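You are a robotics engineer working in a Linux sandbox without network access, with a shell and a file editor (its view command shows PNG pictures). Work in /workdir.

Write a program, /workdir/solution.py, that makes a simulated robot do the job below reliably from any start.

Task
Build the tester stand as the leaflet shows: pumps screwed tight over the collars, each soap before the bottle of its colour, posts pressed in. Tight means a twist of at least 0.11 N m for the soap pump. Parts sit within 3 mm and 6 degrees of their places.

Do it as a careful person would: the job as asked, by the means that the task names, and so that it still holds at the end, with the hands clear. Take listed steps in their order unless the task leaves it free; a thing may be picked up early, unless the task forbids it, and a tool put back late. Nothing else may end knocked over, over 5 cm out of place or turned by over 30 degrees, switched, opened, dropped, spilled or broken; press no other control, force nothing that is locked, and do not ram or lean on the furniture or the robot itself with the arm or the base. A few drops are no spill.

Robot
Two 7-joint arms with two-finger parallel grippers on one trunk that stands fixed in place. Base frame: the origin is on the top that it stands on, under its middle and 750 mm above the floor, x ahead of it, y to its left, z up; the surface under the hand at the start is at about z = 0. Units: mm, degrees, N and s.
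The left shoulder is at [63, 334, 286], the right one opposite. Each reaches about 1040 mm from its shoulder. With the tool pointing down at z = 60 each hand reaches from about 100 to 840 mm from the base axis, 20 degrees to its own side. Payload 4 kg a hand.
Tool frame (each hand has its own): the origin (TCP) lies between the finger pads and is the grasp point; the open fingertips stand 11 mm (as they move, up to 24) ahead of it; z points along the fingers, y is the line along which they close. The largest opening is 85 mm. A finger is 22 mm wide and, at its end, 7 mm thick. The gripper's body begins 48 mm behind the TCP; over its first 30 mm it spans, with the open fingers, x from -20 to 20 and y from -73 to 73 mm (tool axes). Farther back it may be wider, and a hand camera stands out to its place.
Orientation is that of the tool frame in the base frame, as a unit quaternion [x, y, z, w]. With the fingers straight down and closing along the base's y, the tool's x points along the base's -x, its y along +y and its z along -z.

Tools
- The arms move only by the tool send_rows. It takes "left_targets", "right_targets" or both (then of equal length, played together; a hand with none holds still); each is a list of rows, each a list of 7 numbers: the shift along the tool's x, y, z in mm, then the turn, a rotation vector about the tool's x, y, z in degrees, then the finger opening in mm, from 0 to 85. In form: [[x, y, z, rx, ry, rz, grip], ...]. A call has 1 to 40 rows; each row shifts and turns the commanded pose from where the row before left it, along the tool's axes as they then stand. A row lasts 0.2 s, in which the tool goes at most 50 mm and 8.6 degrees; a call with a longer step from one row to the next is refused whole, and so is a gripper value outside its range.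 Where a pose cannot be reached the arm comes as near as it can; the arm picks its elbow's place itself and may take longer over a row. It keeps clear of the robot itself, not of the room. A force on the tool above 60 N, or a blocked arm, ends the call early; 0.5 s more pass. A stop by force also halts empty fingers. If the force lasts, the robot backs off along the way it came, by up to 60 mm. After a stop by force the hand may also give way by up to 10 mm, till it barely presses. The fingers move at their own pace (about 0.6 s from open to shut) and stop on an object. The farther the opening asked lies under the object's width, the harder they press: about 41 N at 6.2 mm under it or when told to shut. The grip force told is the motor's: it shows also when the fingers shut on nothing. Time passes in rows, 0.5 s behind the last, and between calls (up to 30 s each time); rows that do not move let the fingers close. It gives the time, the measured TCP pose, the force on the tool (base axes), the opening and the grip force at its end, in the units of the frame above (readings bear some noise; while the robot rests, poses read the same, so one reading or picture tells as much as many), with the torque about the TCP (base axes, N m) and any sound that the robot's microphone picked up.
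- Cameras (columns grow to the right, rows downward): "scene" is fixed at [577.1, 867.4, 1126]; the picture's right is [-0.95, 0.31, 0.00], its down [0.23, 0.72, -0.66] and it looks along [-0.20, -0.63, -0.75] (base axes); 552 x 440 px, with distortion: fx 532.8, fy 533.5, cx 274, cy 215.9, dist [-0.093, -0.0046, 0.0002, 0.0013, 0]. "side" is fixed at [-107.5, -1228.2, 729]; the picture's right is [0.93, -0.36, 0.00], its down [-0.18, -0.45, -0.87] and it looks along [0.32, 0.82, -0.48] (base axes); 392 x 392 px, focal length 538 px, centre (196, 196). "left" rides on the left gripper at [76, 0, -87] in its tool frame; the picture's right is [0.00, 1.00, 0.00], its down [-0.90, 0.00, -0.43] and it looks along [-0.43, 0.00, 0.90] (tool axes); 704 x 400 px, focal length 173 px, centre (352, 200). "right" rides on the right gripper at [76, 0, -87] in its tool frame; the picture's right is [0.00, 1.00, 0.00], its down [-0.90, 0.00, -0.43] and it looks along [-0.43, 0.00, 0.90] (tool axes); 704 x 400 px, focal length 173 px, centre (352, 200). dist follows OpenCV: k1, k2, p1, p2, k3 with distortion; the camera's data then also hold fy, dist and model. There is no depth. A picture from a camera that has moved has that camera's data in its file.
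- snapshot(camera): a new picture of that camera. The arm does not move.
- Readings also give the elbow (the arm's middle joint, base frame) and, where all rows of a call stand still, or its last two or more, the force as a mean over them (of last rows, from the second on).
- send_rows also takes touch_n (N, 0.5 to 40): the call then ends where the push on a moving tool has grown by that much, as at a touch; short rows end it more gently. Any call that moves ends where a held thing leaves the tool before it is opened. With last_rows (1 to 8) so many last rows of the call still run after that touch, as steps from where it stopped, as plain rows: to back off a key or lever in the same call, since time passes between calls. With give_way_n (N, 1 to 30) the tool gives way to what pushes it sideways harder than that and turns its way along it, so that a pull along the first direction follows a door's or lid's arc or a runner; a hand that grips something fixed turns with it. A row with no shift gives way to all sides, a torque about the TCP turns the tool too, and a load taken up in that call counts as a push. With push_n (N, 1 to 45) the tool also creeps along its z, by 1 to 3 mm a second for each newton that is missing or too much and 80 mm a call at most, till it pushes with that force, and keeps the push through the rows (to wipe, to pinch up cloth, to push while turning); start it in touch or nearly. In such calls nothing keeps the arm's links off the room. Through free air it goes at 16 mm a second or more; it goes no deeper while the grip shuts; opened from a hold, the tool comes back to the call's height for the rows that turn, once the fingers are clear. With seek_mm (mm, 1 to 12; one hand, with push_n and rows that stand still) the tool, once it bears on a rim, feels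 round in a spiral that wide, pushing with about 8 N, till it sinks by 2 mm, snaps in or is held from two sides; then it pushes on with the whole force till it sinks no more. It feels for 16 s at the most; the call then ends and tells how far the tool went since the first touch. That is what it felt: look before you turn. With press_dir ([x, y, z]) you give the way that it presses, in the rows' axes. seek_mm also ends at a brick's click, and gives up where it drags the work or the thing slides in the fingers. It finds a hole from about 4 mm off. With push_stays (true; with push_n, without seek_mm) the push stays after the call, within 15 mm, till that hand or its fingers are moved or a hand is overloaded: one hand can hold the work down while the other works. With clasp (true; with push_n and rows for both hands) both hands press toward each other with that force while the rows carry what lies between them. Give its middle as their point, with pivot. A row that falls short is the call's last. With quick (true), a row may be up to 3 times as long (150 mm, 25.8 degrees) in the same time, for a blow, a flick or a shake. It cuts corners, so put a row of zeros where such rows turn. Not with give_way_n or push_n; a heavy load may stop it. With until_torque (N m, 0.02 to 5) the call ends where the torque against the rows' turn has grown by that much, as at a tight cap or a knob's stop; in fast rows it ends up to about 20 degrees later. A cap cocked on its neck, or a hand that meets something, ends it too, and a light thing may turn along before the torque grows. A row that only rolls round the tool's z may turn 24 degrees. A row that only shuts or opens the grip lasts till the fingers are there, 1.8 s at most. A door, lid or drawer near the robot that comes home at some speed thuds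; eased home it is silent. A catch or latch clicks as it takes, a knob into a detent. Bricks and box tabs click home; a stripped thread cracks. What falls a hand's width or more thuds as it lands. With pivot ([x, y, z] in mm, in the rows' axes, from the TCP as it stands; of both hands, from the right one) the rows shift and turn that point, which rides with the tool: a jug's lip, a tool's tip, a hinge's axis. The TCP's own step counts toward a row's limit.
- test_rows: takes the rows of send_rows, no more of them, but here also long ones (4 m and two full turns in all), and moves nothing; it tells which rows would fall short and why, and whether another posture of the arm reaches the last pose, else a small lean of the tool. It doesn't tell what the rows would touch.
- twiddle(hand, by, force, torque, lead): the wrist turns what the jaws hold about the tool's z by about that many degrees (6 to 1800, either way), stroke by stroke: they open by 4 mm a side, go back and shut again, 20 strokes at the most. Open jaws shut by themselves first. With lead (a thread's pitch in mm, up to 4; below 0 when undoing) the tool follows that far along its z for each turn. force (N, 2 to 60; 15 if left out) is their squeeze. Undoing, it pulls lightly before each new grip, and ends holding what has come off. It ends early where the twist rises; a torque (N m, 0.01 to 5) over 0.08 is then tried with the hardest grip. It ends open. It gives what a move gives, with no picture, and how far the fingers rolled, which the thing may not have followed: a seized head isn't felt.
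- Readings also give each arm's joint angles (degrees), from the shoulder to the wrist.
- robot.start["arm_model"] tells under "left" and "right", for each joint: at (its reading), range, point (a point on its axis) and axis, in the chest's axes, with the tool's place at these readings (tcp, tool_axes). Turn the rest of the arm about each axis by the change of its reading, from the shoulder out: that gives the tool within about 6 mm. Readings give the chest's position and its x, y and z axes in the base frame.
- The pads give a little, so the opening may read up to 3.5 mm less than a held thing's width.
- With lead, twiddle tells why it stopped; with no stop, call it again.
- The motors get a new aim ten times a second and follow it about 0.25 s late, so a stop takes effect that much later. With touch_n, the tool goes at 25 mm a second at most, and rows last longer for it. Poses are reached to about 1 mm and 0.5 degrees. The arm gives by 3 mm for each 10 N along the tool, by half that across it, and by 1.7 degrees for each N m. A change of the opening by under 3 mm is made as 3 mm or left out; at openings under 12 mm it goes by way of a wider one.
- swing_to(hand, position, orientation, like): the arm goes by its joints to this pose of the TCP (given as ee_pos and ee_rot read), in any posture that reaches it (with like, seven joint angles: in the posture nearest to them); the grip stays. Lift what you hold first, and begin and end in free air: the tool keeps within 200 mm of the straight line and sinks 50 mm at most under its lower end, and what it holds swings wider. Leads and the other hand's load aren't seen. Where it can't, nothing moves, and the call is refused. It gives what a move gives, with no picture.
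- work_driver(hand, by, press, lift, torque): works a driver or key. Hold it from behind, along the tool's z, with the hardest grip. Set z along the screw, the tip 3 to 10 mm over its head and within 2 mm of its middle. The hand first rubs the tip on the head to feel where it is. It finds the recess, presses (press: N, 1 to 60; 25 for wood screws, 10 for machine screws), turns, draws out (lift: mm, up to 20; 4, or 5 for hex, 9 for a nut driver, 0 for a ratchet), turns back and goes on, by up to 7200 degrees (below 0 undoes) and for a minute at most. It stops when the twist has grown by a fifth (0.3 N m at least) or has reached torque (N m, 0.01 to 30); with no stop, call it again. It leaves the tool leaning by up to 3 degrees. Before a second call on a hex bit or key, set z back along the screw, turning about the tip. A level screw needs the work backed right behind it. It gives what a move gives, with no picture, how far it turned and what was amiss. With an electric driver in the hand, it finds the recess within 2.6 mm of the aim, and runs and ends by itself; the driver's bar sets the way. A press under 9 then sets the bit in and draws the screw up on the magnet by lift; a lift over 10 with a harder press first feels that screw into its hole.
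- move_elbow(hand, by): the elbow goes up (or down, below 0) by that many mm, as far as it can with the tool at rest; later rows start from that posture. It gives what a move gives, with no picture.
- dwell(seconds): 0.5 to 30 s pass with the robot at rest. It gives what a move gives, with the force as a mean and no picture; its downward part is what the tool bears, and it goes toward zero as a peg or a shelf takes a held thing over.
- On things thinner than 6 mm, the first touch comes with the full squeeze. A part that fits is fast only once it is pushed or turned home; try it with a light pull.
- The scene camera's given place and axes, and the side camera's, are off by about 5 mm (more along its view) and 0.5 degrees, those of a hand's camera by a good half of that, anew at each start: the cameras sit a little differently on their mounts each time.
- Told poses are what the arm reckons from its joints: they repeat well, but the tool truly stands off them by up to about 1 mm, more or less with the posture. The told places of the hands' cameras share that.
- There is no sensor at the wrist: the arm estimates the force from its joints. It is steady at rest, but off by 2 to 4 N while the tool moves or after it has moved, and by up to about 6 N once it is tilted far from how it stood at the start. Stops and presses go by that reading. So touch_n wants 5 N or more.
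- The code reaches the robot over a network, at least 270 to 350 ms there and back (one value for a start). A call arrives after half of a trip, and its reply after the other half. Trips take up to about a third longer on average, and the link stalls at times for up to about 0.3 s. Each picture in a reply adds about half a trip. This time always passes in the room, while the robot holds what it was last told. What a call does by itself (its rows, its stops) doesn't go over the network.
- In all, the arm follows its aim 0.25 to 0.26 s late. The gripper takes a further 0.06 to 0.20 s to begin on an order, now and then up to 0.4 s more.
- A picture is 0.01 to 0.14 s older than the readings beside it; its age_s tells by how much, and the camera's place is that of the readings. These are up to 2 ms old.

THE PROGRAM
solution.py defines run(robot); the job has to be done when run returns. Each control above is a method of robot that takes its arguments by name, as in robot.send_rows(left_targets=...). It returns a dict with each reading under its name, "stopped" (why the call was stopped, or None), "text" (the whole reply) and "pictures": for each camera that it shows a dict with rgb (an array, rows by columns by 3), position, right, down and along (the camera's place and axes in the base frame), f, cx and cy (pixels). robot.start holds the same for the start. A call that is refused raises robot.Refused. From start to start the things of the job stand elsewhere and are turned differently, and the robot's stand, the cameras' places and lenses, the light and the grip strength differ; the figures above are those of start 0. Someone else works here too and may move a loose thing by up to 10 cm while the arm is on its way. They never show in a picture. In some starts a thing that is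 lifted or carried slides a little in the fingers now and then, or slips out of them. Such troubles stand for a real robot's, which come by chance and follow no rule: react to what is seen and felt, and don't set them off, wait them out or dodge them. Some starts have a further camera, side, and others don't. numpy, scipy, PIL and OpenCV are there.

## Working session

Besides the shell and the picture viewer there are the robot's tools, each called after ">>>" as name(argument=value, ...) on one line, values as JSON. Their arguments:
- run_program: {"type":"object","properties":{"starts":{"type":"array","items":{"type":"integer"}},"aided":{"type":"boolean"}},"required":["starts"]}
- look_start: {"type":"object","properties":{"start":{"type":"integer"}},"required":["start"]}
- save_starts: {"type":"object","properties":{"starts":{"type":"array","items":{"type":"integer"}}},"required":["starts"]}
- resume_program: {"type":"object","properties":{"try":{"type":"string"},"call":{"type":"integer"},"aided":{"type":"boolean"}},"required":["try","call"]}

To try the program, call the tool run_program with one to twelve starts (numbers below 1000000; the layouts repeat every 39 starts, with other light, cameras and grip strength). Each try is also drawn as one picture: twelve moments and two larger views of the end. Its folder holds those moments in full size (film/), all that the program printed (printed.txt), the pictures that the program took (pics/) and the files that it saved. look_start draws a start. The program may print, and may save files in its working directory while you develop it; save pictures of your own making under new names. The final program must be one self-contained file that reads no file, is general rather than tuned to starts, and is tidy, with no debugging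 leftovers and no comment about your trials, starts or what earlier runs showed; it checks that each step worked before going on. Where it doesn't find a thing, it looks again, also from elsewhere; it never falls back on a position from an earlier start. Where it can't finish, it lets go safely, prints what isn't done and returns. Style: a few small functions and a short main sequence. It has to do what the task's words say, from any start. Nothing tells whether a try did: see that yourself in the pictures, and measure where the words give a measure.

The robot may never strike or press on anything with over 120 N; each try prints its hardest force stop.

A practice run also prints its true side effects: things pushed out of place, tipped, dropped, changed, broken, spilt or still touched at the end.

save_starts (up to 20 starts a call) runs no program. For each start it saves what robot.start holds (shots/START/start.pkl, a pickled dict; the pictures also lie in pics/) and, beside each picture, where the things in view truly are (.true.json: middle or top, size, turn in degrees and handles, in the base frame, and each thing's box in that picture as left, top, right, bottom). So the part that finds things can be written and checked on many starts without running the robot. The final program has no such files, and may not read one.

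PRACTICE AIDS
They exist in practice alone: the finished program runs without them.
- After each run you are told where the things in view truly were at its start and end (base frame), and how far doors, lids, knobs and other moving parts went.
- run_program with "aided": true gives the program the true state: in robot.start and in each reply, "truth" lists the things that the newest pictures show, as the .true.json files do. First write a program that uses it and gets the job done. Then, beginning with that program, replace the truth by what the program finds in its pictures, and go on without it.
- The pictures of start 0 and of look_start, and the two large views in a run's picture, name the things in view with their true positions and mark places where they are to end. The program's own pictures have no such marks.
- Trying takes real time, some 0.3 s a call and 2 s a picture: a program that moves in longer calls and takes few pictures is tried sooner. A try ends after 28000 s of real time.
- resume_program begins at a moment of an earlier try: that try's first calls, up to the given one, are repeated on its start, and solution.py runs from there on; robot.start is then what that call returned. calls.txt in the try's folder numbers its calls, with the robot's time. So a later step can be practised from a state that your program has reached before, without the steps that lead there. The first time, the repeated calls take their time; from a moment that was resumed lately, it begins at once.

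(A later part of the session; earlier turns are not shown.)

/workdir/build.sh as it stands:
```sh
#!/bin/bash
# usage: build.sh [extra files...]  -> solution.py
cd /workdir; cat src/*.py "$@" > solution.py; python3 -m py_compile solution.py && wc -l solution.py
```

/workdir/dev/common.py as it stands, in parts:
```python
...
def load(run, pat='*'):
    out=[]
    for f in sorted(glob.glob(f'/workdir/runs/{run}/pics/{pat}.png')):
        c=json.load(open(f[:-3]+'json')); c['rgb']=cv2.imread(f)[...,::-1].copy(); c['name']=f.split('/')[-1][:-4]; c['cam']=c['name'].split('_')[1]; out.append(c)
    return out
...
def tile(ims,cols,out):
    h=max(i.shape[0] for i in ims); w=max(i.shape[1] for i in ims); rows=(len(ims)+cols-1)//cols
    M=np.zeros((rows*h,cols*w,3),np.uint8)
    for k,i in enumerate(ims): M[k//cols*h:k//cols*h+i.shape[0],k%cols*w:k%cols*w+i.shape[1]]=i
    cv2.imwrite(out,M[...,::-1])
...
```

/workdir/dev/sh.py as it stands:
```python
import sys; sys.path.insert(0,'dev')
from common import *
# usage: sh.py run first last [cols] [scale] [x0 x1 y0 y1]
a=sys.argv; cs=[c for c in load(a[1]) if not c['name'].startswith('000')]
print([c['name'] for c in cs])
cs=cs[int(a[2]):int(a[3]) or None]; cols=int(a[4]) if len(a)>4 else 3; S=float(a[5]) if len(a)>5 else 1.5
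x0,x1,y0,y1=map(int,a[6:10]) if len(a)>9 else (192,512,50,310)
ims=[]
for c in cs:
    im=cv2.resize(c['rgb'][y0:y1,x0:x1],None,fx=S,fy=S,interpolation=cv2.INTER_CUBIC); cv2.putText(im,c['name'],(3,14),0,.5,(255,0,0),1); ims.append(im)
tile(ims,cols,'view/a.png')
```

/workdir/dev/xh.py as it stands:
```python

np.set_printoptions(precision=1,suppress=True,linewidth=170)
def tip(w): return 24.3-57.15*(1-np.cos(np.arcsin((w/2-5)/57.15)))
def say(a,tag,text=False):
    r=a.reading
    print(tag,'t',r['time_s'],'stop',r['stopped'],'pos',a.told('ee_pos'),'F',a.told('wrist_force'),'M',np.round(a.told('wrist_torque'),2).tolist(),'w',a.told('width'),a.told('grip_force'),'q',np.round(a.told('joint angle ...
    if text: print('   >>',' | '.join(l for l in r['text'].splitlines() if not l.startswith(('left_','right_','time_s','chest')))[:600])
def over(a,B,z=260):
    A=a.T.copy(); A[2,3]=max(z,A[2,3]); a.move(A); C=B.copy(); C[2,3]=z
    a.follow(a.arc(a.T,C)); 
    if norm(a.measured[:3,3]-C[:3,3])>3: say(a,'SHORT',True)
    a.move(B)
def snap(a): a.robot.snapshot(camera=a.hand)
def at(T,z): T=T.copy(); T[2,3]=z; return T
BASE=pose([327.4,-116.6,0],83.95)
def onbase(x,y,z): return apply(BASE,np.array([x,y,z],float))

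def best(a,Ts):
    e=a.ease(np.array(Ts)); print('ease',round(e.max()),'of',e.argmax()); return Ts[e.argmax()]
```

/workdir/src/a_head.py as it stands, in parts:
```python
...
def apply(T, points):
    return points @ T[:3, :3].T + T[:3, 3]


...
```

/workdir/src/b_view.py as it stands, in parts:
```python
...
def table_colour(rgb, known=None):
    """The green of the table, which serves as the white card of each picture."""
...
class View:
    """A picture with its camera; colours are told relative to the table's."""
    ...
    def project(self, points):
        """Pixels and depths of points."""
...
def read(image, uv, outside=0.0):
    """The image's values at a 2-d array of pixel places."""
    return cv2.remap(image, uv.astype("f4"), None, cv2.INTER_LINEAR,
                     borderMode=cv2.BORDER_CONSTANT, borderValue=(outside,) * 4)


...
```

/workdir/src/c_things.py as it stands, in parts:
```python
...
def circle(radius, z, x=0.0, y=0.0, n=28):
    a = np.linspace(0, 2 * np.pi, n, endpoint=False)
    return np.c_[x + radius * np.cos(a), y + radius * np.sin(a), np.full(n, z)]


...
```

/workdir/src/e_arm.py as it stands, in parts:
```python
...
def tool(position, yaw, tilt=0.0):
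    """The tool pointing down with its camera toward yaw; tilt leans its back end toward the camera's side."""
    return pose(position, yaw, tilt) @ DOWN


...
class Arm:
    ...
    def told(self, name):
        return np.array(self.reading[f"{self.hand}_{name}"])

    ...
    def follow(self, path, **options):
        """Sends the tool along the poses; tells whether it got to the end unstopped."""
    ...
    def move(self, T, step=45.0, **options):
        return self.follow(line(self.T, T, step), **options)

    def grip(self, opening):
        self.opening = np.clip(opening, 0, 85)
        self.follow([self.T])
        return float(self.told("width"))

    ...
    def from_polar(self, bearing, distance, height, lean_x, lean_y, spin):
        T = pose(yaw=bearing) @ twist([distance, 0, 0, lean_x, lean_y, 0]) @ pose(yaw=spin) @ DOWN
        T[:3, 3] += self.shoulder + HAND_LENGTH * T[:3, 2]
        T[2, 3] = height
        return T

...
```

>>> run_program(starts=[0])

```text
start 0: the program ran to its end; ended at 128 s after 60 calls; force stops 0; side effects: none; picture: runs/017_start0/film.png
truly, at the start (base frame, mm): tester stand base middle [328.0, -116.0, 18.0], turned 84.0 degrees; ginger tester bottle middle [191.0, 422.0, 46.0], turned 128.0 degrees; tester collar middle [256.0, 334.0, 5.0], turned -77.0 degrees; soap dish middle [154.0, -68.0, 9.0], turned -102.0 degrees; round ginger soap middle [284.0, -424.0, 11.0], turned 176.0 degrees; lotus tester bottle middle [326.0, 163.0, 46.0], turned -105.0 degrees; tester collar middle [149.0, 81.0, 5.0], turned 65.0 degrees; soap dish middle [336.0, -519.0, 9.0], turned -158.0 degrees; round lotus soap middle [536.0, -341.0, 11.0], turned -17.0 degrees; seaweed tester bottle middle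 [180.0, 147.0, 46.0], turned 87.0 degrees; tester collar middle [60.0, 194.0, 5.0], turned 10.0 degrees; soap dish middle [233.0, -349.0, 9.0], turned -27.0 degrees; round seaweed soap middle [223.0, -513.0, 11.0], turned -66.0 degrees; scent strip holder middle [421.0, -459.0, 37.0], turned 32.0 degrees; hand care sign middle [465.0, -370.0, 36.0], turned -90.0 degrees; soap pump middle [232.0, 266.0, 12.0], turned -37.0 degrees
truly, at the end (base frame, mm): tester stand base middle [328.0, -116.0, 18.0], turned 84.0 degrees; ginger tester bottle middle [191.0, 422.0, 46.0], turned 128.0 degrees; tester collar middle [256.0, 334.0, 5.0], turned -77.0 degrees; soap dish middle [154.0, -68.0, 9.0], turned -102.0 degrees; round ginger soap middle [284.0, -424.0, 11.0], turned 176.0 degrees; lotus tester bottle middle [326.0, 163.0, 46.0], turned -105.0 degrees; tester collar middle [149.0, 81.0, 5.0], turned 65.0 degrees; soap dish middle [336.0, -519.0, 9.0], turned -158.0 degrees; round lotus soap middle [536.0, -341.0, 11.0], turned -17.0 degrees; seaweed tester bottle middle [180.0, 147.0, 46.0], turned 87.0 degrees; tester collar middle [60.0, 194.0, 5.0], turned 10.0 degrees; soap dish middle [233.0, -349.0, 9.0], turned -27.0 degrees; round seaweed soap middle [223.0, -513.0, 11.0], turned -66.0 degrees; scent strip holder middle [421.0, -459.0, 37.0], turned 32.0 degrees; hand care sign middle [465.0, -370.0, 36.0], turned -90.0 degrees; soap pump middle [232.0, 266.0, 12.0], turned -37.0 degrees
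  149.1] F [-1.8 10.4 29.4] M [-0.03, -0.14, -0.19] w 16.0 40.4 q [ 65  43 -12  73   9  64  18]  
   >> left joints allow a turn about the tool's z of: [190.0, -230.0]
pull t 81.3 stop stopped in row 2 (left hand): the force on the tool changed by as much as was asked; the commanded pose now lies on the row's line, as far along as the tool got pos [ 238.5 -207.4  149.1] F [-0.1  3.   1. ] M [-0.27, -0.09, -0.11] w 16.0 40.7 q [ 65  43 -12  74   9  64  18]  
SHORT t 88.9 stop None pos [404.2 113.1 302.6] F [-0.2 -0.2  2.3] M [-0.03, -0.39, 0.06] w 44.9 0.1 q [ 24  15 -10  90   3  76  57]  
   >> left joints allow a turn about the tool's z of: [180.0, -240.0]
16.0
grip t 96.2 stop None pos [404.3 114.  145. ] F [-1.1  0.7  0. ] M [-0.09, -0.44, -0.11] w 16.0 40.7 q [ 27  25  -7 108   4  48  55]  
lift t 98.8 stop None pos [403.9 113.8 248.2] F [-0.6  0.7 -0.5] M [-0.15, -0.46, -0.1] w 16.0 40.4 q [26 17 -9 98  3 66 56]  
touch t 111.4 stop stopped in row 29 (left hand): the force on the tool changed by as much as was asked; the commanded pose now lies on the row's line, as far along as the tool got pos [259.6  -9.2 152.3] F [1.  0.7 2.2] M [-0.09, -0.01, -0.07] w 16.0 40.8 q [ 48  24 -15 109   8  48  29]  
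   >> left joints allow a turn about the tool's z of: [210.0, -260.0] | stopped in row 29 (left hand): the force on the tool changed by as much as was asked; the commanded pose now lies on the row's line, as far along as the tool got
push 10 t 114.1 stop None pos [259.8  -9.4 152.2] F [0.1 0.6 8.6] M [-0.03, 0.02, -0.1] w 16.0 40.5 q [ 48  24 -15 109   8  48  29]  
push 15 t 116.2 stop None pos [259.6 -10.1 152. ] F [ 0.1  1.5 15. ] M [0.12, -0.02, -0.16] w 16.0 40.4 q [ 48  24 -15 109   8  48  29]  
push 20 t 118.2 stop None pos [259.5  -9.7 151. ] F [-0.1  1.4 18.9] M [0.22, 0.06, -0.14] w 16.0 40.7 q [ 48  24 -15 109   8  48  29]  
push 25 t 120.4 stop None pos [259.5  -9.8 151. ] F [-0.5  2.3 23.4] M [0.27, 0.11, -0.12] w 16.0 41.0 q [ 48  24 -15 109   8  48  29]  
push 30 t 122.4 stop None pos [259.5  -9.8 151. ] F [-1.6  4.  30. ] M [0.27, 0.09, -0.12] w 16.0 40.1 q [ 48  24 -15 109   8  48  29]  
   >> left joints allow a turn about the tool's z of: [200.0, -260.0]
pull t 124.3 stop stopped in row 2 (left hand): the force on the tool changed by as much as was asked; the commanded pose now lies on the row's line, as far along as the tool got pos [259.6  -9.6 151. ] F [0.1 0.4 0.9] M [-0.17, -0.23, -0.12] w 16.0 40.4 q [ 48  24 -15 109   8  48  29]
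```

```bash
cd /workdir; python3 dev/sh.py 017_start0 0 9 3 1.5
```

```text
['011_left', '015_left', '017_left', '022_left', '027_right', '033_left', '040_left', '045_left', '050_left', '054_left', '056_left', '061_left', '065_left', '072_left', '077_left']
```

View /workdir/view/a.png

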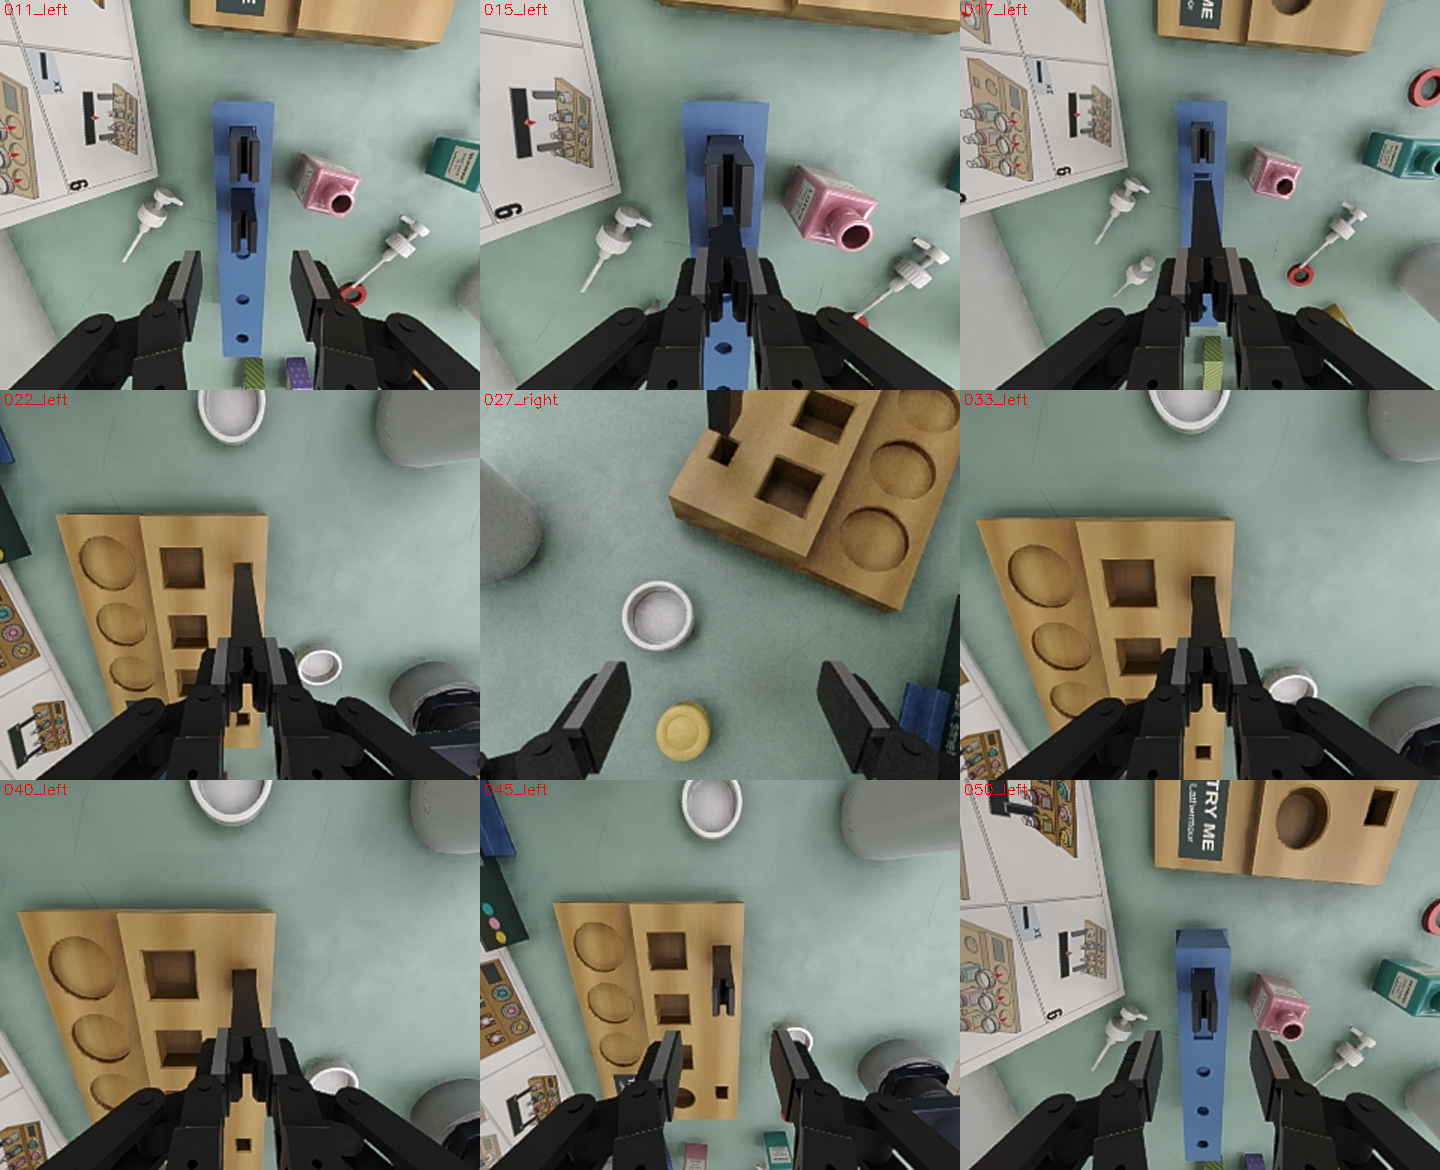

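```bash
cd /workdir; cut -c1-230 runs/017_start0/printed.txt | head -16; grep -n "" runs/017_start0/calls.txt | tail -2; grep -i -E "click|sound|heard" runs/017_start0/printed.txt
```

```text
16.0
grip t 30.9 stop None pos [404.7 161.1 143. ] F [-0.6  3.6  2.2] M [-0.55, -0.28, 0.03] w 16.0 40.7 q [ 23  23  -4 112   2  45  63]  
lift t 33.6 stop None pos [403.7 160.8 244.8] F [-0.2  1.8  0.1] M [-0.33, -0.31, -0.1] w 16.0 41.2 q [ 22  14  -5 102   2  64  64]  
touch t 68.4 stop stopped in row 29 (left hand): the force on the tool changed by as much as was asked; the commanded pose now lies on the row's line, as far along as the tool got pos [ 238.2 -207.4  150.3] F [-0.8  3.1  0. ] M [-
   >> left joints allow a turn about the tool's z of: [180.0, -230.0] | stopped in row 29 (left hand): the force on the tool changed by as much as was asked; the commanded pose now lies on the row's line, as far along as the tool 
push 10 t 71.0 stop None pos [ 238.5 -208.4  150.3] F [-1.6  5.7  9. ] M [-0.08, -0.29, -0.25] w 16.0 40.7 q [ 65  43 -12  73   9  65  18]  
push 15 t 73.1 stop None pos [ 238.7 -208.7  150.2] F [-1.5  7.1 13.8] M [-0.01, -0.23, -0.24] w 16.0 40.8 q [ 65  44 -12  72   9  65  18]  
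push 20 t 75.2 stop None pos [ 238.5 -208.4  149.2] F [-0.6  7.2 19. ] M [0.02, -0.13, -0.18] w 16.0 40.7 q [ 65  43 -12  73   9  65  18]  
push 25 t 77.3 stop None pos [ 238.5 -208.4  149.1] F [-1.3  8.  23.4] M [0.04, -0.16, -0.18] w 16.0 40.8 q [ 65  43 -12  73   9  64  18]  
push 30 t 79.3 stop None pos [ 238.5 -208.3  149.1] F [-1.8 10.4 29.4] M [-0.03, -0.14, -0.19] w 16.0 40.4 q [ 65  43 -12  73   9  64  18]  
   >> left joints allow a turn about the tool's z of: [190.0, -230.0]
pull t 81.3 stop stopped in row 2 (left hand): the force on the tool changed by as much as was asked; the commanded pose now lies on the row's line, as far along as the tool got pos [ 238.5 -207.4  149.1] F [-0.1  3.   1. ] M [-0.
SHORT t 88.9 stop None pos [404.2 113.1 302.6] F [-0.2 -0.2  2.3] M [-0.03, -0.39, 0.06] w 44.9 0.1 q [ 24  15 -10  90   3  76  57]  
   >> left joints allow a turn about the tool's z of: [180.0, -240.0]
16.0
grip t 96.2 stop None pos [404.3 114.  145. ] F [-1.1  0.7  0. ] M [-0.09, -0.44, -0.11] w 16.0 40.7 q [ 27  25  -7 108   4  48  55]  
59:59 127.1 s send_rows
60:60 127.5 s snapshot
```

View /workdir/runs/017_start0/film.png

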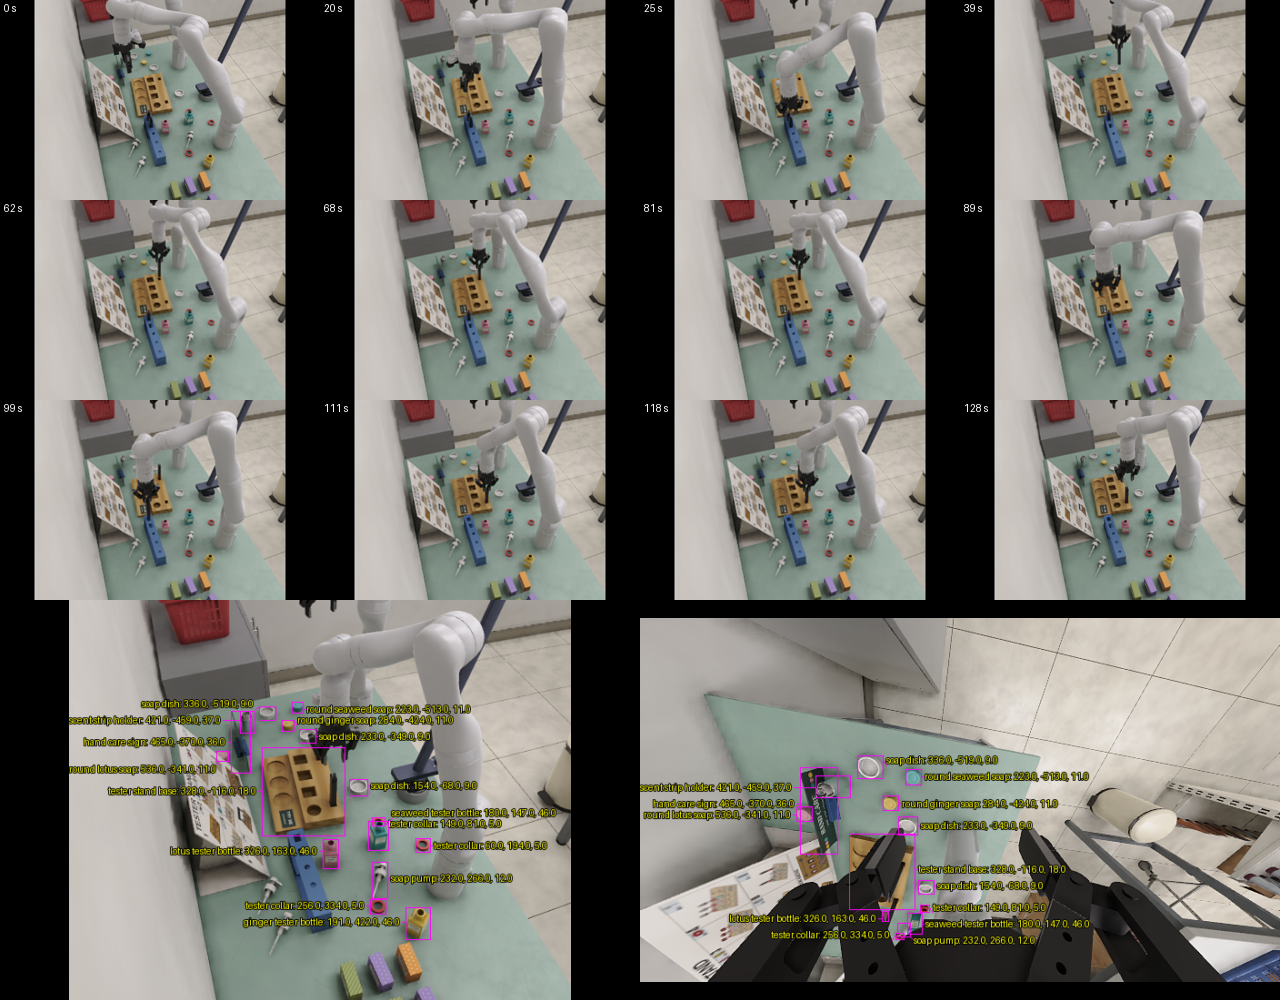

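```bash
cd /workdir
cat > dev/x1.py <<'EOF'
def run(robot):
    L,R=Arm(robot,'left'),Arm(robot,'right')
    over(L,L.from_polar(70,280,335,0,0,0),335)
    def pp(tag,G,P,w,z0,z1,top=150):
        R.opening=w; over(R,at(G,G[2,3]+50),top); snap(R); R.move(G,touch_n=8); print(R.grip(0)); say(R,tag+' grip'); snap(R)
        R.move(at(G,top),step=20); R.T=R.measured; snap(R)
        over(R,at(P,z0),top); snap(R)
        R.move(at(P,z1),step=2,touch_n=6); R.reading['stopped']=bool(R.reading['stopped']); say(R,tag+' touch'); snap(R)
        R.follow([R.T]*5,push_n=10); say(R,tag+' push')
        R.grip(w); R.move(at(P,P[2,3]+60)); snap(R); R.T=R.measured
    pp('dish',tool([233,-349,tip(56)+8],0),tool(onbase(-106,-62.6,60),-6),70,70,30)
    pp('soap',tool([284,-424,tip(39)+13],0),tool(onbase(-106,-62.6,70),-6),50,80,40)
    pp('holder',tool([421,-459,tip(40)+42],90),tool(onbase(112,19,130),84),54,120,60,260)
    pp('sign',tool([465,-370,71],90),tool(onbase(0,79,220),84),25,228,170,270)
    over(R,tool(onbase(0,-30,230),-6+180,0),300); snap(R)
    over(R,tool(onbase(0,-80,150),-6+180,-40),300); snap(R)
EOF
./build.sh dev/xh.py dev/x1.py
```

```text
508 solution.py
```

>>> resume_program(try="017_start0", call=60)

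```text
start 0: the program ran to its end; ended at 272 s after 87 calls; force stops 0; side effects: none; picture: runs/018_start0/film.png
truly, at the start (base frame, mm): tester stand base middle [328.0, -116.0, 18.0], turned 84.0 degrees; ginger tester bottle middle [191.0, 422.0, 46.0], turned 128.0 degrees; tester collar middle [256.0, 334.0, 5.0], turned -77.0 degrees; soap dish middle [154.0, -68.0, 9.0], turned -102.0 degrees; round ginger soap middle [284.0, -424.0, 11.0], turned 176.0 degrees; lotus tester bottle middle [326.0, 163.0, 46.0], turned -105.0 degrees; tester collar middle [149.0, 81.0, 5.0], turned 65.0 degrees; soap dish middle [336.0, -519.0, 9.0], turned -158.0 degrees; round lotus soap middle [536.0, -341.0, 11.0], turned -17.0 degrees; seaweed tester bottle middle [180.0, 147.0, 46.0], turned 87.0 degrees; tester collar middle [60.0, 194.0, 5.0], turned 10.0 degrees; soap dish middle [233.0, -349.0, 9.0], turned -27.0 degrees; round seaweed soap middle [223.0, -513.0, 11.0], turned -66.0 degrees; scent strip holder middle [421.0, -459.0, 37.0], turned 32.0 degrees; hand care sign middle [465.0, -370.0, 36.0], turned -90.0 degrees; soap pump middle [232.0, 266.0, 12.0], turned -37.0 degrees
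truly, at the end (base frame, mm): tester stand base middle [326.0, -115.0, 18.0], turned 85.0 degrees; ginger tester bottle middle [191.0, 422.0, 46.0], turned 128.0 degrees; tester collar middle [256.0, 334.0, 5.0], turned -77.0 degrees; soap dish middle [154.0, -68.0, 9.0], turned -102.0 degrees; round ginger soap middle [380.0, -226.0, 23.0], turned 170.0 degrees; lotus tester bottle middle [326.0, 163.0, 46.0], turned -105.0 degrees; tester collar middle [149.0, 81.0, 5.0], turned 65.0 degrees; soap dish middle [336.0, -519.0, 9.0], turned -158.0 degrees; round lotus soap middle [536.0, -341.0, 11.0], turned -17.0 degrees; seaweed tester bottle middle [180.0, 147.0, 46.0], turned 87.0 degrees; tester collar middle [60.0, 194.0, 5.0], turned 10.0 degrees; soap dish middle [233.0, -349.0, 9.0], turned -27.0 degrees; round seaweed soap middle [223.0, -513.0, 11.0], turned -66.0 degrees; scent strip holder middle [326.0, -5.0, 63.0], turned 29.0 degrees; hand care sign middle [248.0, -109.0, 167.0], turned -95.0 degrees; soap pump middle [232.0, 266.0, 12.0], turned -37.0 degrees
0.0
dish grip t 145.9 stop None pos [ 233.4 -349.   135.4] F [ 0.1 -0.3  0. ] M [-0.07, 0.09, 0.13] w 0.0 33.3 q [-64   3 -57 145   4  34   3]  
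dish touch t 158.6 stop True pos [ 380.5 -228.8   35.9] F [0.7 1.3 0.4] M [-0.02, 0.15, 0.03] w 0.0 30.9 q [ -2  36 -26 127  39  25 -62]  
dish push t 161.0 stop None pos [ 380.6 -228.9   35.8] F [-0.9  0.5 10.7] M [-0.01, 0.29, 0.06] w 0.0 31.3 q [ -2  36 -26 127  39  25 -62]  
38.8
soap grip t 175.3 stop None pos [ 282.7 -424.3   35.6] F [-1.5 -1.5  0.2] M [0.27, -0.01, 0.08] w 38.8 40.6 q [-36  30 -16 143  44  12 -22]  
soap touch t 189.6 stop True pos [ 379.5 -228.6   47.5] F [0.  0.7 0.1] M [-0.17, 0.09, -0.1] w 38.8 40.9 q [ -5  35 -30 126  38  28 -61]  
soap push t 192.0 stop None pos [ 380.  -228.5   47.4] F [-1.1  0.2  8. ] M [-0.17, 0.15, -0.11] w 38.8 40.7 q [ -5  35 -30 126  38  28 -61]  
40.0
holder grip t 209.0 stop None pos [ 420.7 -459.6   65.3] F [-1.7 -0.4  0. ] M [0.13, -0.06, 0.01] w 40.0 40.8 q [-54  44 -51 116  49  46  62]  
holder touch t 221.7 stop True pos [324.1  -3.6 114.6] F [ 3.7 -1.2  1.4] M [0.08, 0.21, 0.0] w 40.0 41.0 q [ 18  39 -49 106  37  52  -1]  
holder push t 224.2 stop None pos [324.3  -3.5 111.5] F [ 4.1 -2.1  5.8] M [0.22, 0.53, -0.02] w 40.0 41.2 q [ 18  40 -49 106  37  52  -1]  
2.7
sign grip t 239.1 stop None pos [ 465.2 -369.7   71.2] F [ 0.7  0.6 -0.2] M [-0.01, 0.11, -0.11] w 2.7 35.6 q [-38  44 -49 111  45  46  54]  
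sign touch t 252.3 stop True pos [ 248.8 -108.5  208.3] F [-1.2 -1.9  2.4] M [0.26, 0.1, 0.19] w 3.2 35.5 q [ -8  15 -68 120  16  56  16]  
sign push t 254.7 stop None pos [ 248.9 -108.5  208.3] F [-1.2 -1.5  7.5] M [0.2, 0.22, 0.22] w 3.2 35.5 q [ -8  15 -68 120  16  56  16]
```

```bash
cd /workdir; python3 dev/sh.py 018_start0 -20 0 5 1.1
```

```text
['078_left', '087_right', '090_right', '092_right', '097_right', '099_right', '104_right', '109_right', '112_right', '114_right', '119_right', '122_right', '126_right', '131_right', '134_right', '137_right', '141_right', '143_right', '148_right', '152_right', '156_right', '158_right', '162_right', '165_right', '169_right', '173_right', '178_right']
```

View /workdir/view/a.png

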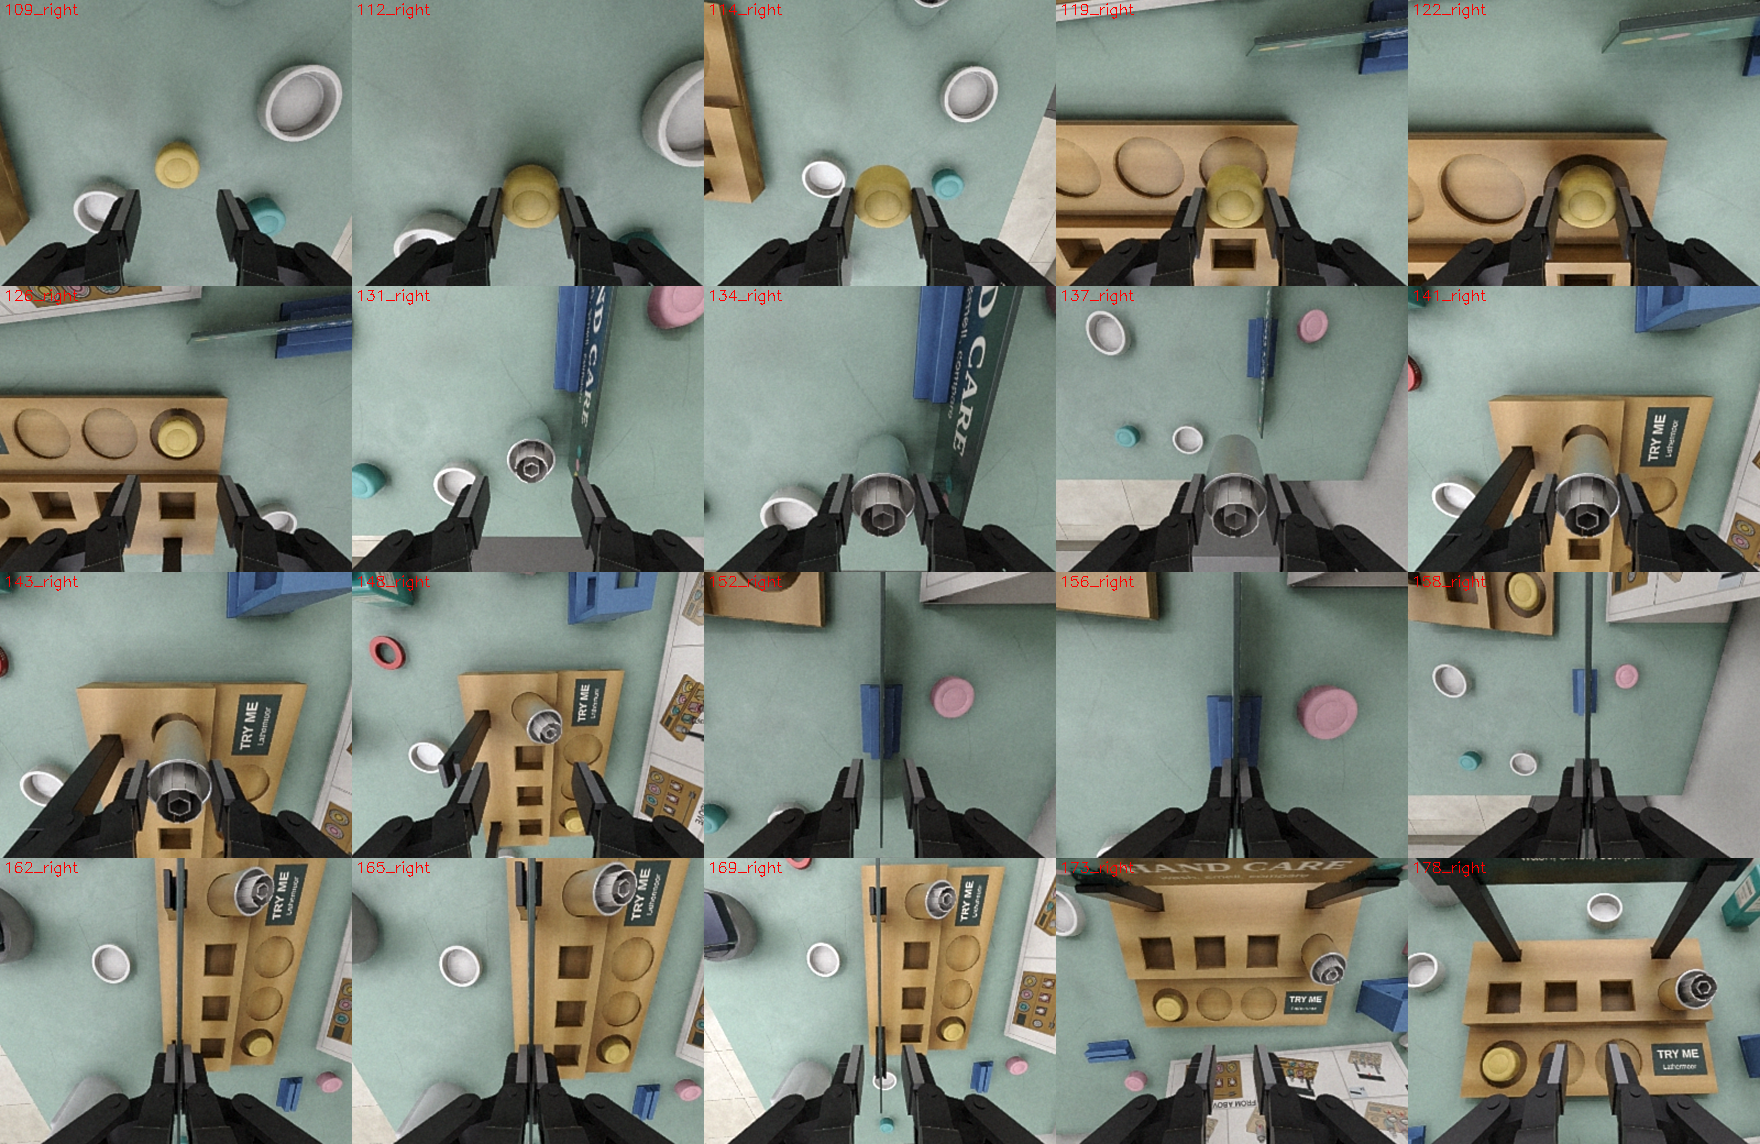

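```bash
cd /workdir
cat > dev/x1.py <<'EOF'
def run(robot):
    L,R=Arm(robot,'left'),Arm(robot,'right')
    def pp(R,tag,G,P,w,z0,z1,top=150):
        R.opening=w; over(R,at(G,G[2,3]+50),top); snap(R); R.move(G,touch_n=8); print(R.grip(0)); say(R,tag+' grip'); snap(R)
        R.move(at(G,top),step=20); R.T=R.measured; snap(R)
        over(R,at(P,z0),top); snap(R)
        R.move(at(P,z1),step=2,touch_n=6); R.reading['stopped']=bool(R.reading['stopped']); say(R,tag+' touch'); snap(R)
        R.follow([R.T]*5,push_n=10); say(R,tag+' push')
        R.grip(w); R.move(at(P,P[2,3]+60)); snap(R); R.T=R.measured
    pp(L,'dish',tool([154,-68,tip(56)+8],-90),tool(onbase(-106,-62.6,60),-6),70,70,30)
    over(L,L.from_polar(30,330,335,0,0,0),335)
    pp(R,'soap',tool([284,-424,tip(39)+13],0),tool(onbase(-106,-62.6,70),-6),50,80,40)
    pp(R,'holder',tool([421,-459,tip(40)+42],90),tool(onbase(112,19,130),84),54,120,60,200)
    over(R,tool([350,-230,300],90,-50),300)
    for yaw,w in ((0,85),(-90,85),(0,30)):
        L.opening=w; over(L,tool([350,30,230],yaw),300); snap(R); robot.snapshot(camera='side'); print(L.told('ee_pos'),L.told('ee_rot').round(4).tolist(),L.told('width'))
    over(L,L.from_polar(30,330,335,0,0,0),335)
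    over(R,tool([280,-100,250],160,-40),300); snap(R)
    print(R.reading['text'])
EOF
./build.sh dev/xh.py dev/x1.py
```

```text
511 solution.py
```

>>> resume_program(try="017_start0", call=4)

```text
start 0: the program ran to its end; ended at 167 s after 85 calls; force stops 0; side effects: none; picture: runs/019_start0/film.png
truly, at the start (base frame, mm): tester stand base middle [328.0, -116.0, 18.0], turned 84.0 degrees; ginger tester bottle middle [191.0, 422.0, 46.0], turned 128.0 degrees; tester collar middle [256.0, 334.0, 5.0], turned -77.0 degrees; soap dish middle [154.0, -68.0, 9.0], turned -102.0 degrees; round ginger soap middle [284.0, -424.0, 11.0], turned 176.0 degrees; lotus tester bottle middle [326.0, 163.0, 46.0], turned -105.0 degrees; tester collar middle [149.0, 81.0, 5.0], turned 65.0 degrees; soap dish middle [336.0, -519.0, 9.0], turned -158.0 degrees; round lotus soap middle [536.0, -341.0, 11.0], turned -17.0 degrees; seaweed tester bottle middle [180.0, 147.0, 46.0], turned 87.0 degrees; tester collar middle [60.0, 194.0, 5.0], turned 10.0 degrees; soap dish middle [233.0, -349.0, 9.0], turned -27.0 degrees; round seaweed soap middle [223.0, -513.0, 11.0], turned -66.0 degrees; scent strip holder middle [421.0, -459.0, 37.0], turned 32.0 degrees; hand care sign middle [465.0, -370.0, 36.0], turned -90.0 degrees; soap pump middle [232.0, 266.0, 12.0], turned -37.0 degrees
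truly, at the end (base frame, mm): tester stand base middle [328.0, -116.0, 18.0], turned 84.0 degrees; ginger tester bottle middle [191.0, 422.0, 46.0], turned 128.0 degrees; tester collar middle [256.0, 334.0, 5.0], turned -77.0 degrees; soap dish middle [379.0, -229.0, 21.0], turned -18.0 degrees; round ginger soap middle [379.0, -228.0, 28.0], turned 170.0 degrees; lotus tester bottle middle [326.0, 163.0, 46.0], turned -105.0 degrees; tester collar middle [149.0, 81.0, 5.0], turned 65.0 degrees; soap dish middle [336.0, -519.0, 9.0], turned -158.0 degrees; round lotus soap middle [536.0, -341.0, 11.0], turned -17.0 degrees; seaweed tester bottle middle [180.0, 147.0, 46.0], turned 87.0 degrees; tester collar middle [60.0, 194.0, 5.0], turned 10.0 degrees; soap dish middle [233.0, -349.0, 9.0], turned -27.0 degrees; round seaweed soap middle [223.0, -513.0, 11.0], turned -66.0 degrees; scent strip holder middle [320.0, -3.0, 49.0], turned 24.0 degrees; hand care sign middle [465.0, -370.0, 36.0], turned -90.0 degrees; soap pump middle [232.0, 266.0, 12.0], turned -37.0 degrees
54.7
dish grip t 30.6 stop None pos [155.1 -68.9  27.7] F [-0.1  2.7  1.1] M [-0.42, -0.13, -0.07] w 54.7 40.7 q [ 68  40 -12 113  16  29  -2]  
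dish touch t 44.6 stop True pos [ 379.6 -229.1   44. ] F [-1.3  0.7  0.6] M [0.0, -0.31, -0.05] w 54.7 40.7 q [ 62  60   4  58  -4  63 -51]  
dish push t 47.1 stop None pos [ 379.6 -229.2   39.8] F [-1.6  2.8  6. ] M [0.21, -0.56, -0.07] w 54.7 41.4 q [ 62  60   4  58  -4  62 -52]  
38.8
soap grip t 72.5 stop None pos [ 283.3 -424.2   35.7] F [-2.   1.  -2.4] M [0.1, -0.3, 0.09] w 38.8 40.5 q [-24  28  -1 144   5   8  17]  
soap touch t 85.5 stop True pos [ 377.8 -228.2   52.8] F [-2.  -0.1  0.7] M [0.15, -0.04, -0.12] w 38.8 40.8 q [ 10  30 -10 127  12  24 -36]  
soap push t 88.0 stop None pos [ 378.1 -228.1   52.7] F [-3.6 -0.8 10.4] M [0.11, 0.02, -0.14] w 38.8 40.8 q [ 10  30 -10 127  12  24 -36]  
39.6
holder grip t 102.7 stop None pos [ 422.2 -458.7   64.7] F [-1.5 -1.4  0.9] M [0.3, -0.2, -0.19] w 39.6 41.0 q [-33  33 -18 117  19  32  92]  
holder touch t 116.0 stop True pos [320.7  -3.1  97.7] F [-0.9  0.7 -1.2] M [0.03, -0.24, -0.1] w 39.6 40.3 q [ 34  34 -26 108  21  43  13]  
holder push t 118.5 stop None pos [320.7  -3.4  78.2] F [ 2.  -1.   0.4] M [0.3, -0.14, -0.12] w 39.6 40.3 q [ 35  36 -24 109  22  40  12]  
[349.3  29.4 230.1] [1.0, 0.001, -0.003, -0.002] 85.2
[348.3  28.9 230.6] [-0.707, 0.707, 0.003, 0.001] 85.2
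[348.7  28.6 230.3] [1.0, -0.002, -0.004, -0.001] 29.6
time_s: 166.0
left_ee_pos: [344.5, 493.2, 336.4]
left_ee_rot: [0.966, 0.257, -0.001, -0.001]
left_wrist_force: [-0.5, 1.0, 1.2]
left_wrist_torque: [-0.2, -0.18, -0.16]
left_width: 29.6
left_grip_force: 0.1
left_joint angles: [-13.9, 2.4, 16.9, 98.8, -0.5, 79.1, 1.1]
left_elbow: [76.9, 340.0, 705.9]
right_ee_pos: [279.8, -100.0, 249.6]
right_ee_rot: [0.163, 0.925, 0.059, -0.338]
right_wrist_force: [-2.0, -0.3, -0.4]
right_wrist_torque: [0.16, 0.03, 0.07]
right_width: 54.4
right_grip_force: 0.1
right_joint angles: [-4.3, 31.0, -38.5, 98.5, -13.0, 81.9, 130.5]
right_elbow: [272.1, -352.9, 649.0]
right joints allow a turn about the tool's z of: [360.0, -130.0]
chest position: [-0.1, -0.1, 285.5]
chest axes: [[1.0, 0.0, 0.0], [0.0, 1.0, 0.0], [0.0, 0.0, 1.0]]
```

```bash
cd /workdir; python3 dev/sh.py 019_start0 -7 0 3 1.3 130 574 0 330
```

```text
['011_left', '015_left', '017_left', '022_left', '025_left', '030_left', '039_right', '043_right', '045_right', '050_right', '053_right', '058_right', '063_right', '067_right', '069_right', '074_right', '076_right', '081_right', '090_right', '091_side', '096_right', '097_side', '102_right', '103_side', '111_right']
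```

View /workdir/view/a.png

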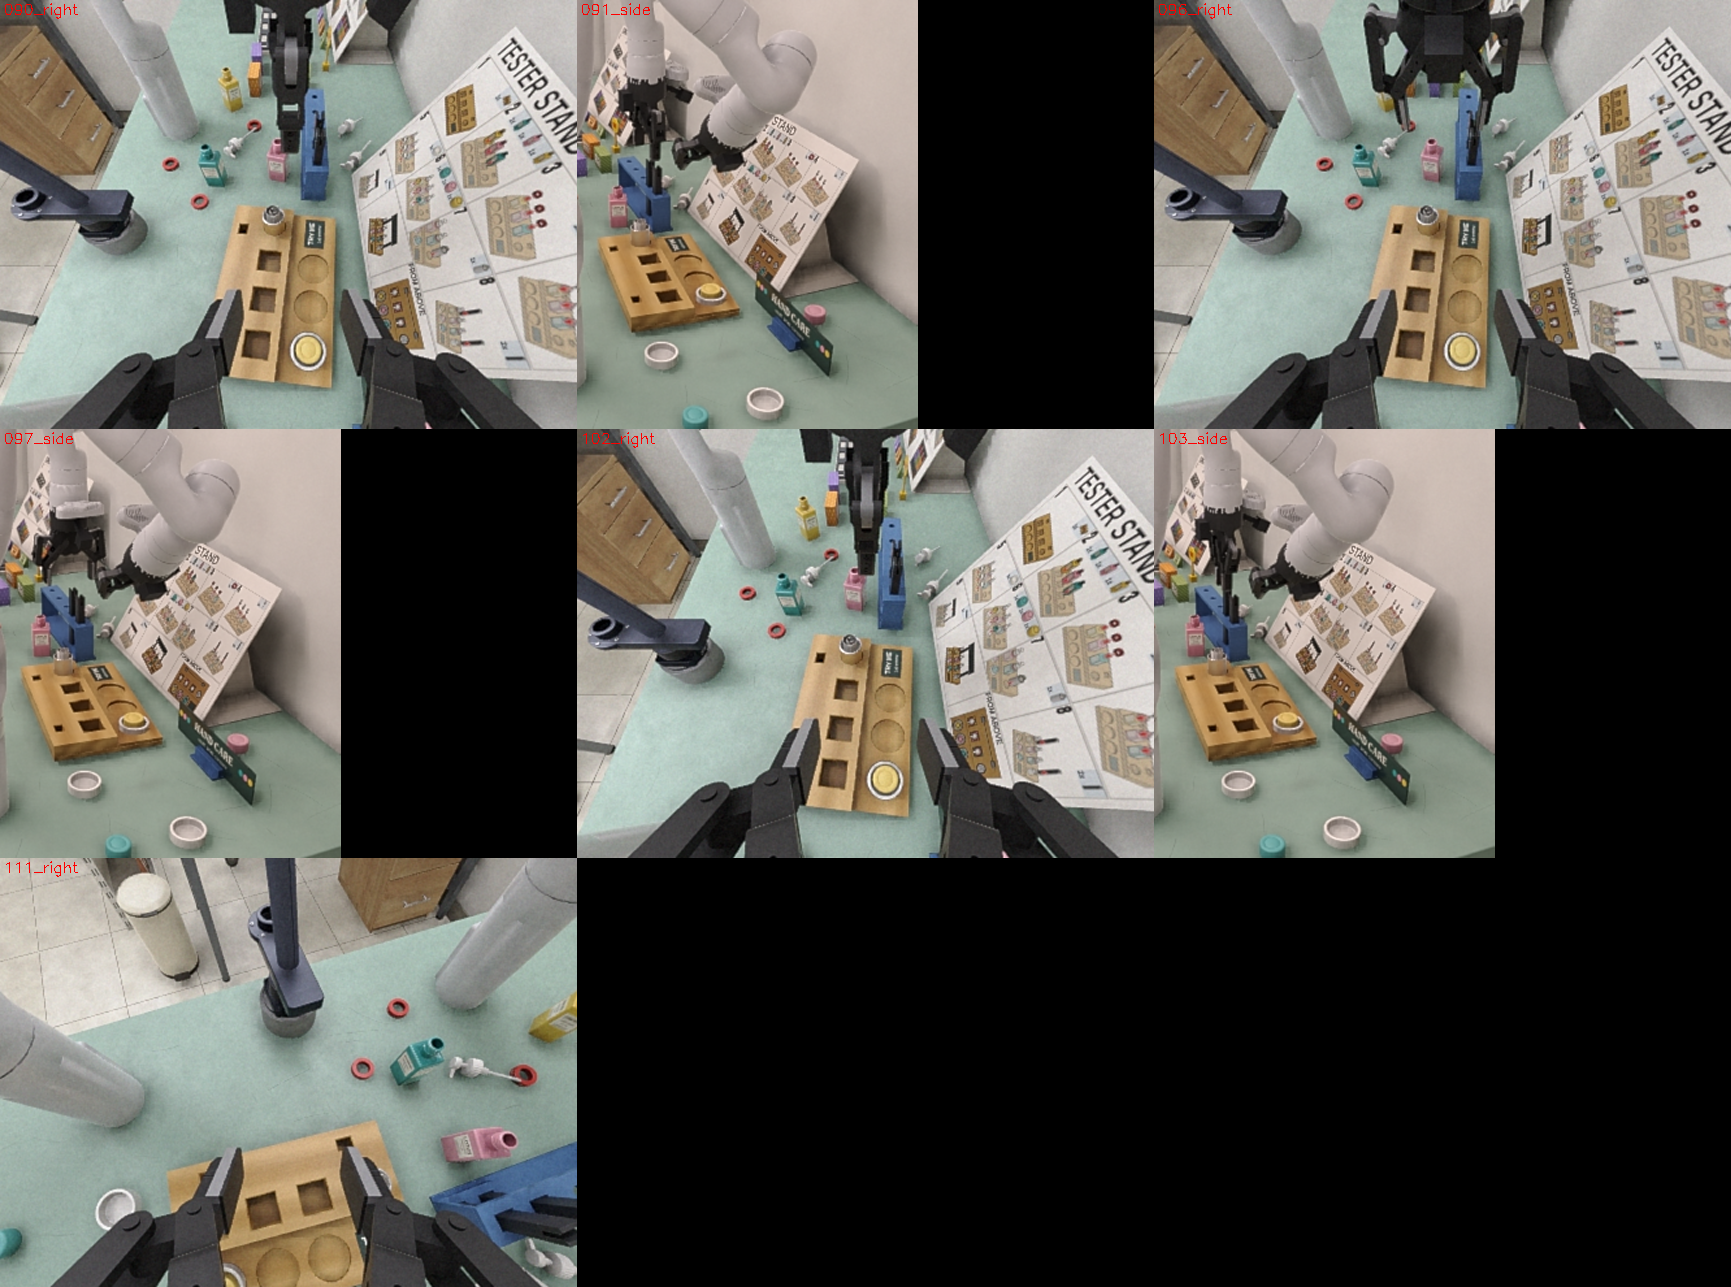

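```bash
cd /workdir
cat > dev/t5.py <<'EOF'
import sys,pickle; sys.path.insert(0,'dev')
from common import *
for f in ('a_head','b_view','c_things','d_fit','e_arm'): exec(open(f'src/{f}.py').read())
cs={c['name']:c for c in load('019_start0')}
V={k:View(c,table_colour(c['rgb'])) for k,c in cs.items() if k[:3] in('090','091','096','097','102','103')}
S=2.5
def ortho(v,T,ax):
    A,Z=np.meshgrid(np.arange(-120,120,1/S),np.arange(-300,40,1/S)); P=np.dstack([A,0*A,Z] if ax==0 else [0*A,A,Z])
    im=cv2.remap(v.rgb,v.project(apply(T,P))[0].astype('f4'),None,cv2.INTER_CUBIC); im=(255*(im/255.)**.6).astype('u1')
    for x in range(-120,120,20):
        for z in range(-300,40,20): cv2.circle(im,(int((x+120)*S),int((z+300)*S)),3 if x%100==0 and z%100==0 else 1,(255,0,0),-1)
    return im
T0=tool([349.3,29.4,230.1],0); T1=tool([348.3,28.9,230.6],-90)
tile([ortho(V['091_side'],T0,0),ortho(V['097_side'],T1,1),ortho(V['090_right'],T0,0)[400:],],3,'view/a.png')
a=cv2.imread('view/a.png'); a[450:850,1200:1800]=ortho(V['096_right'],T1,1)[450:,:,::-1]; cv2.imwrite('view/a.png',a)
EOF
python3 dev/t5.py
```

```text
(no output)
```

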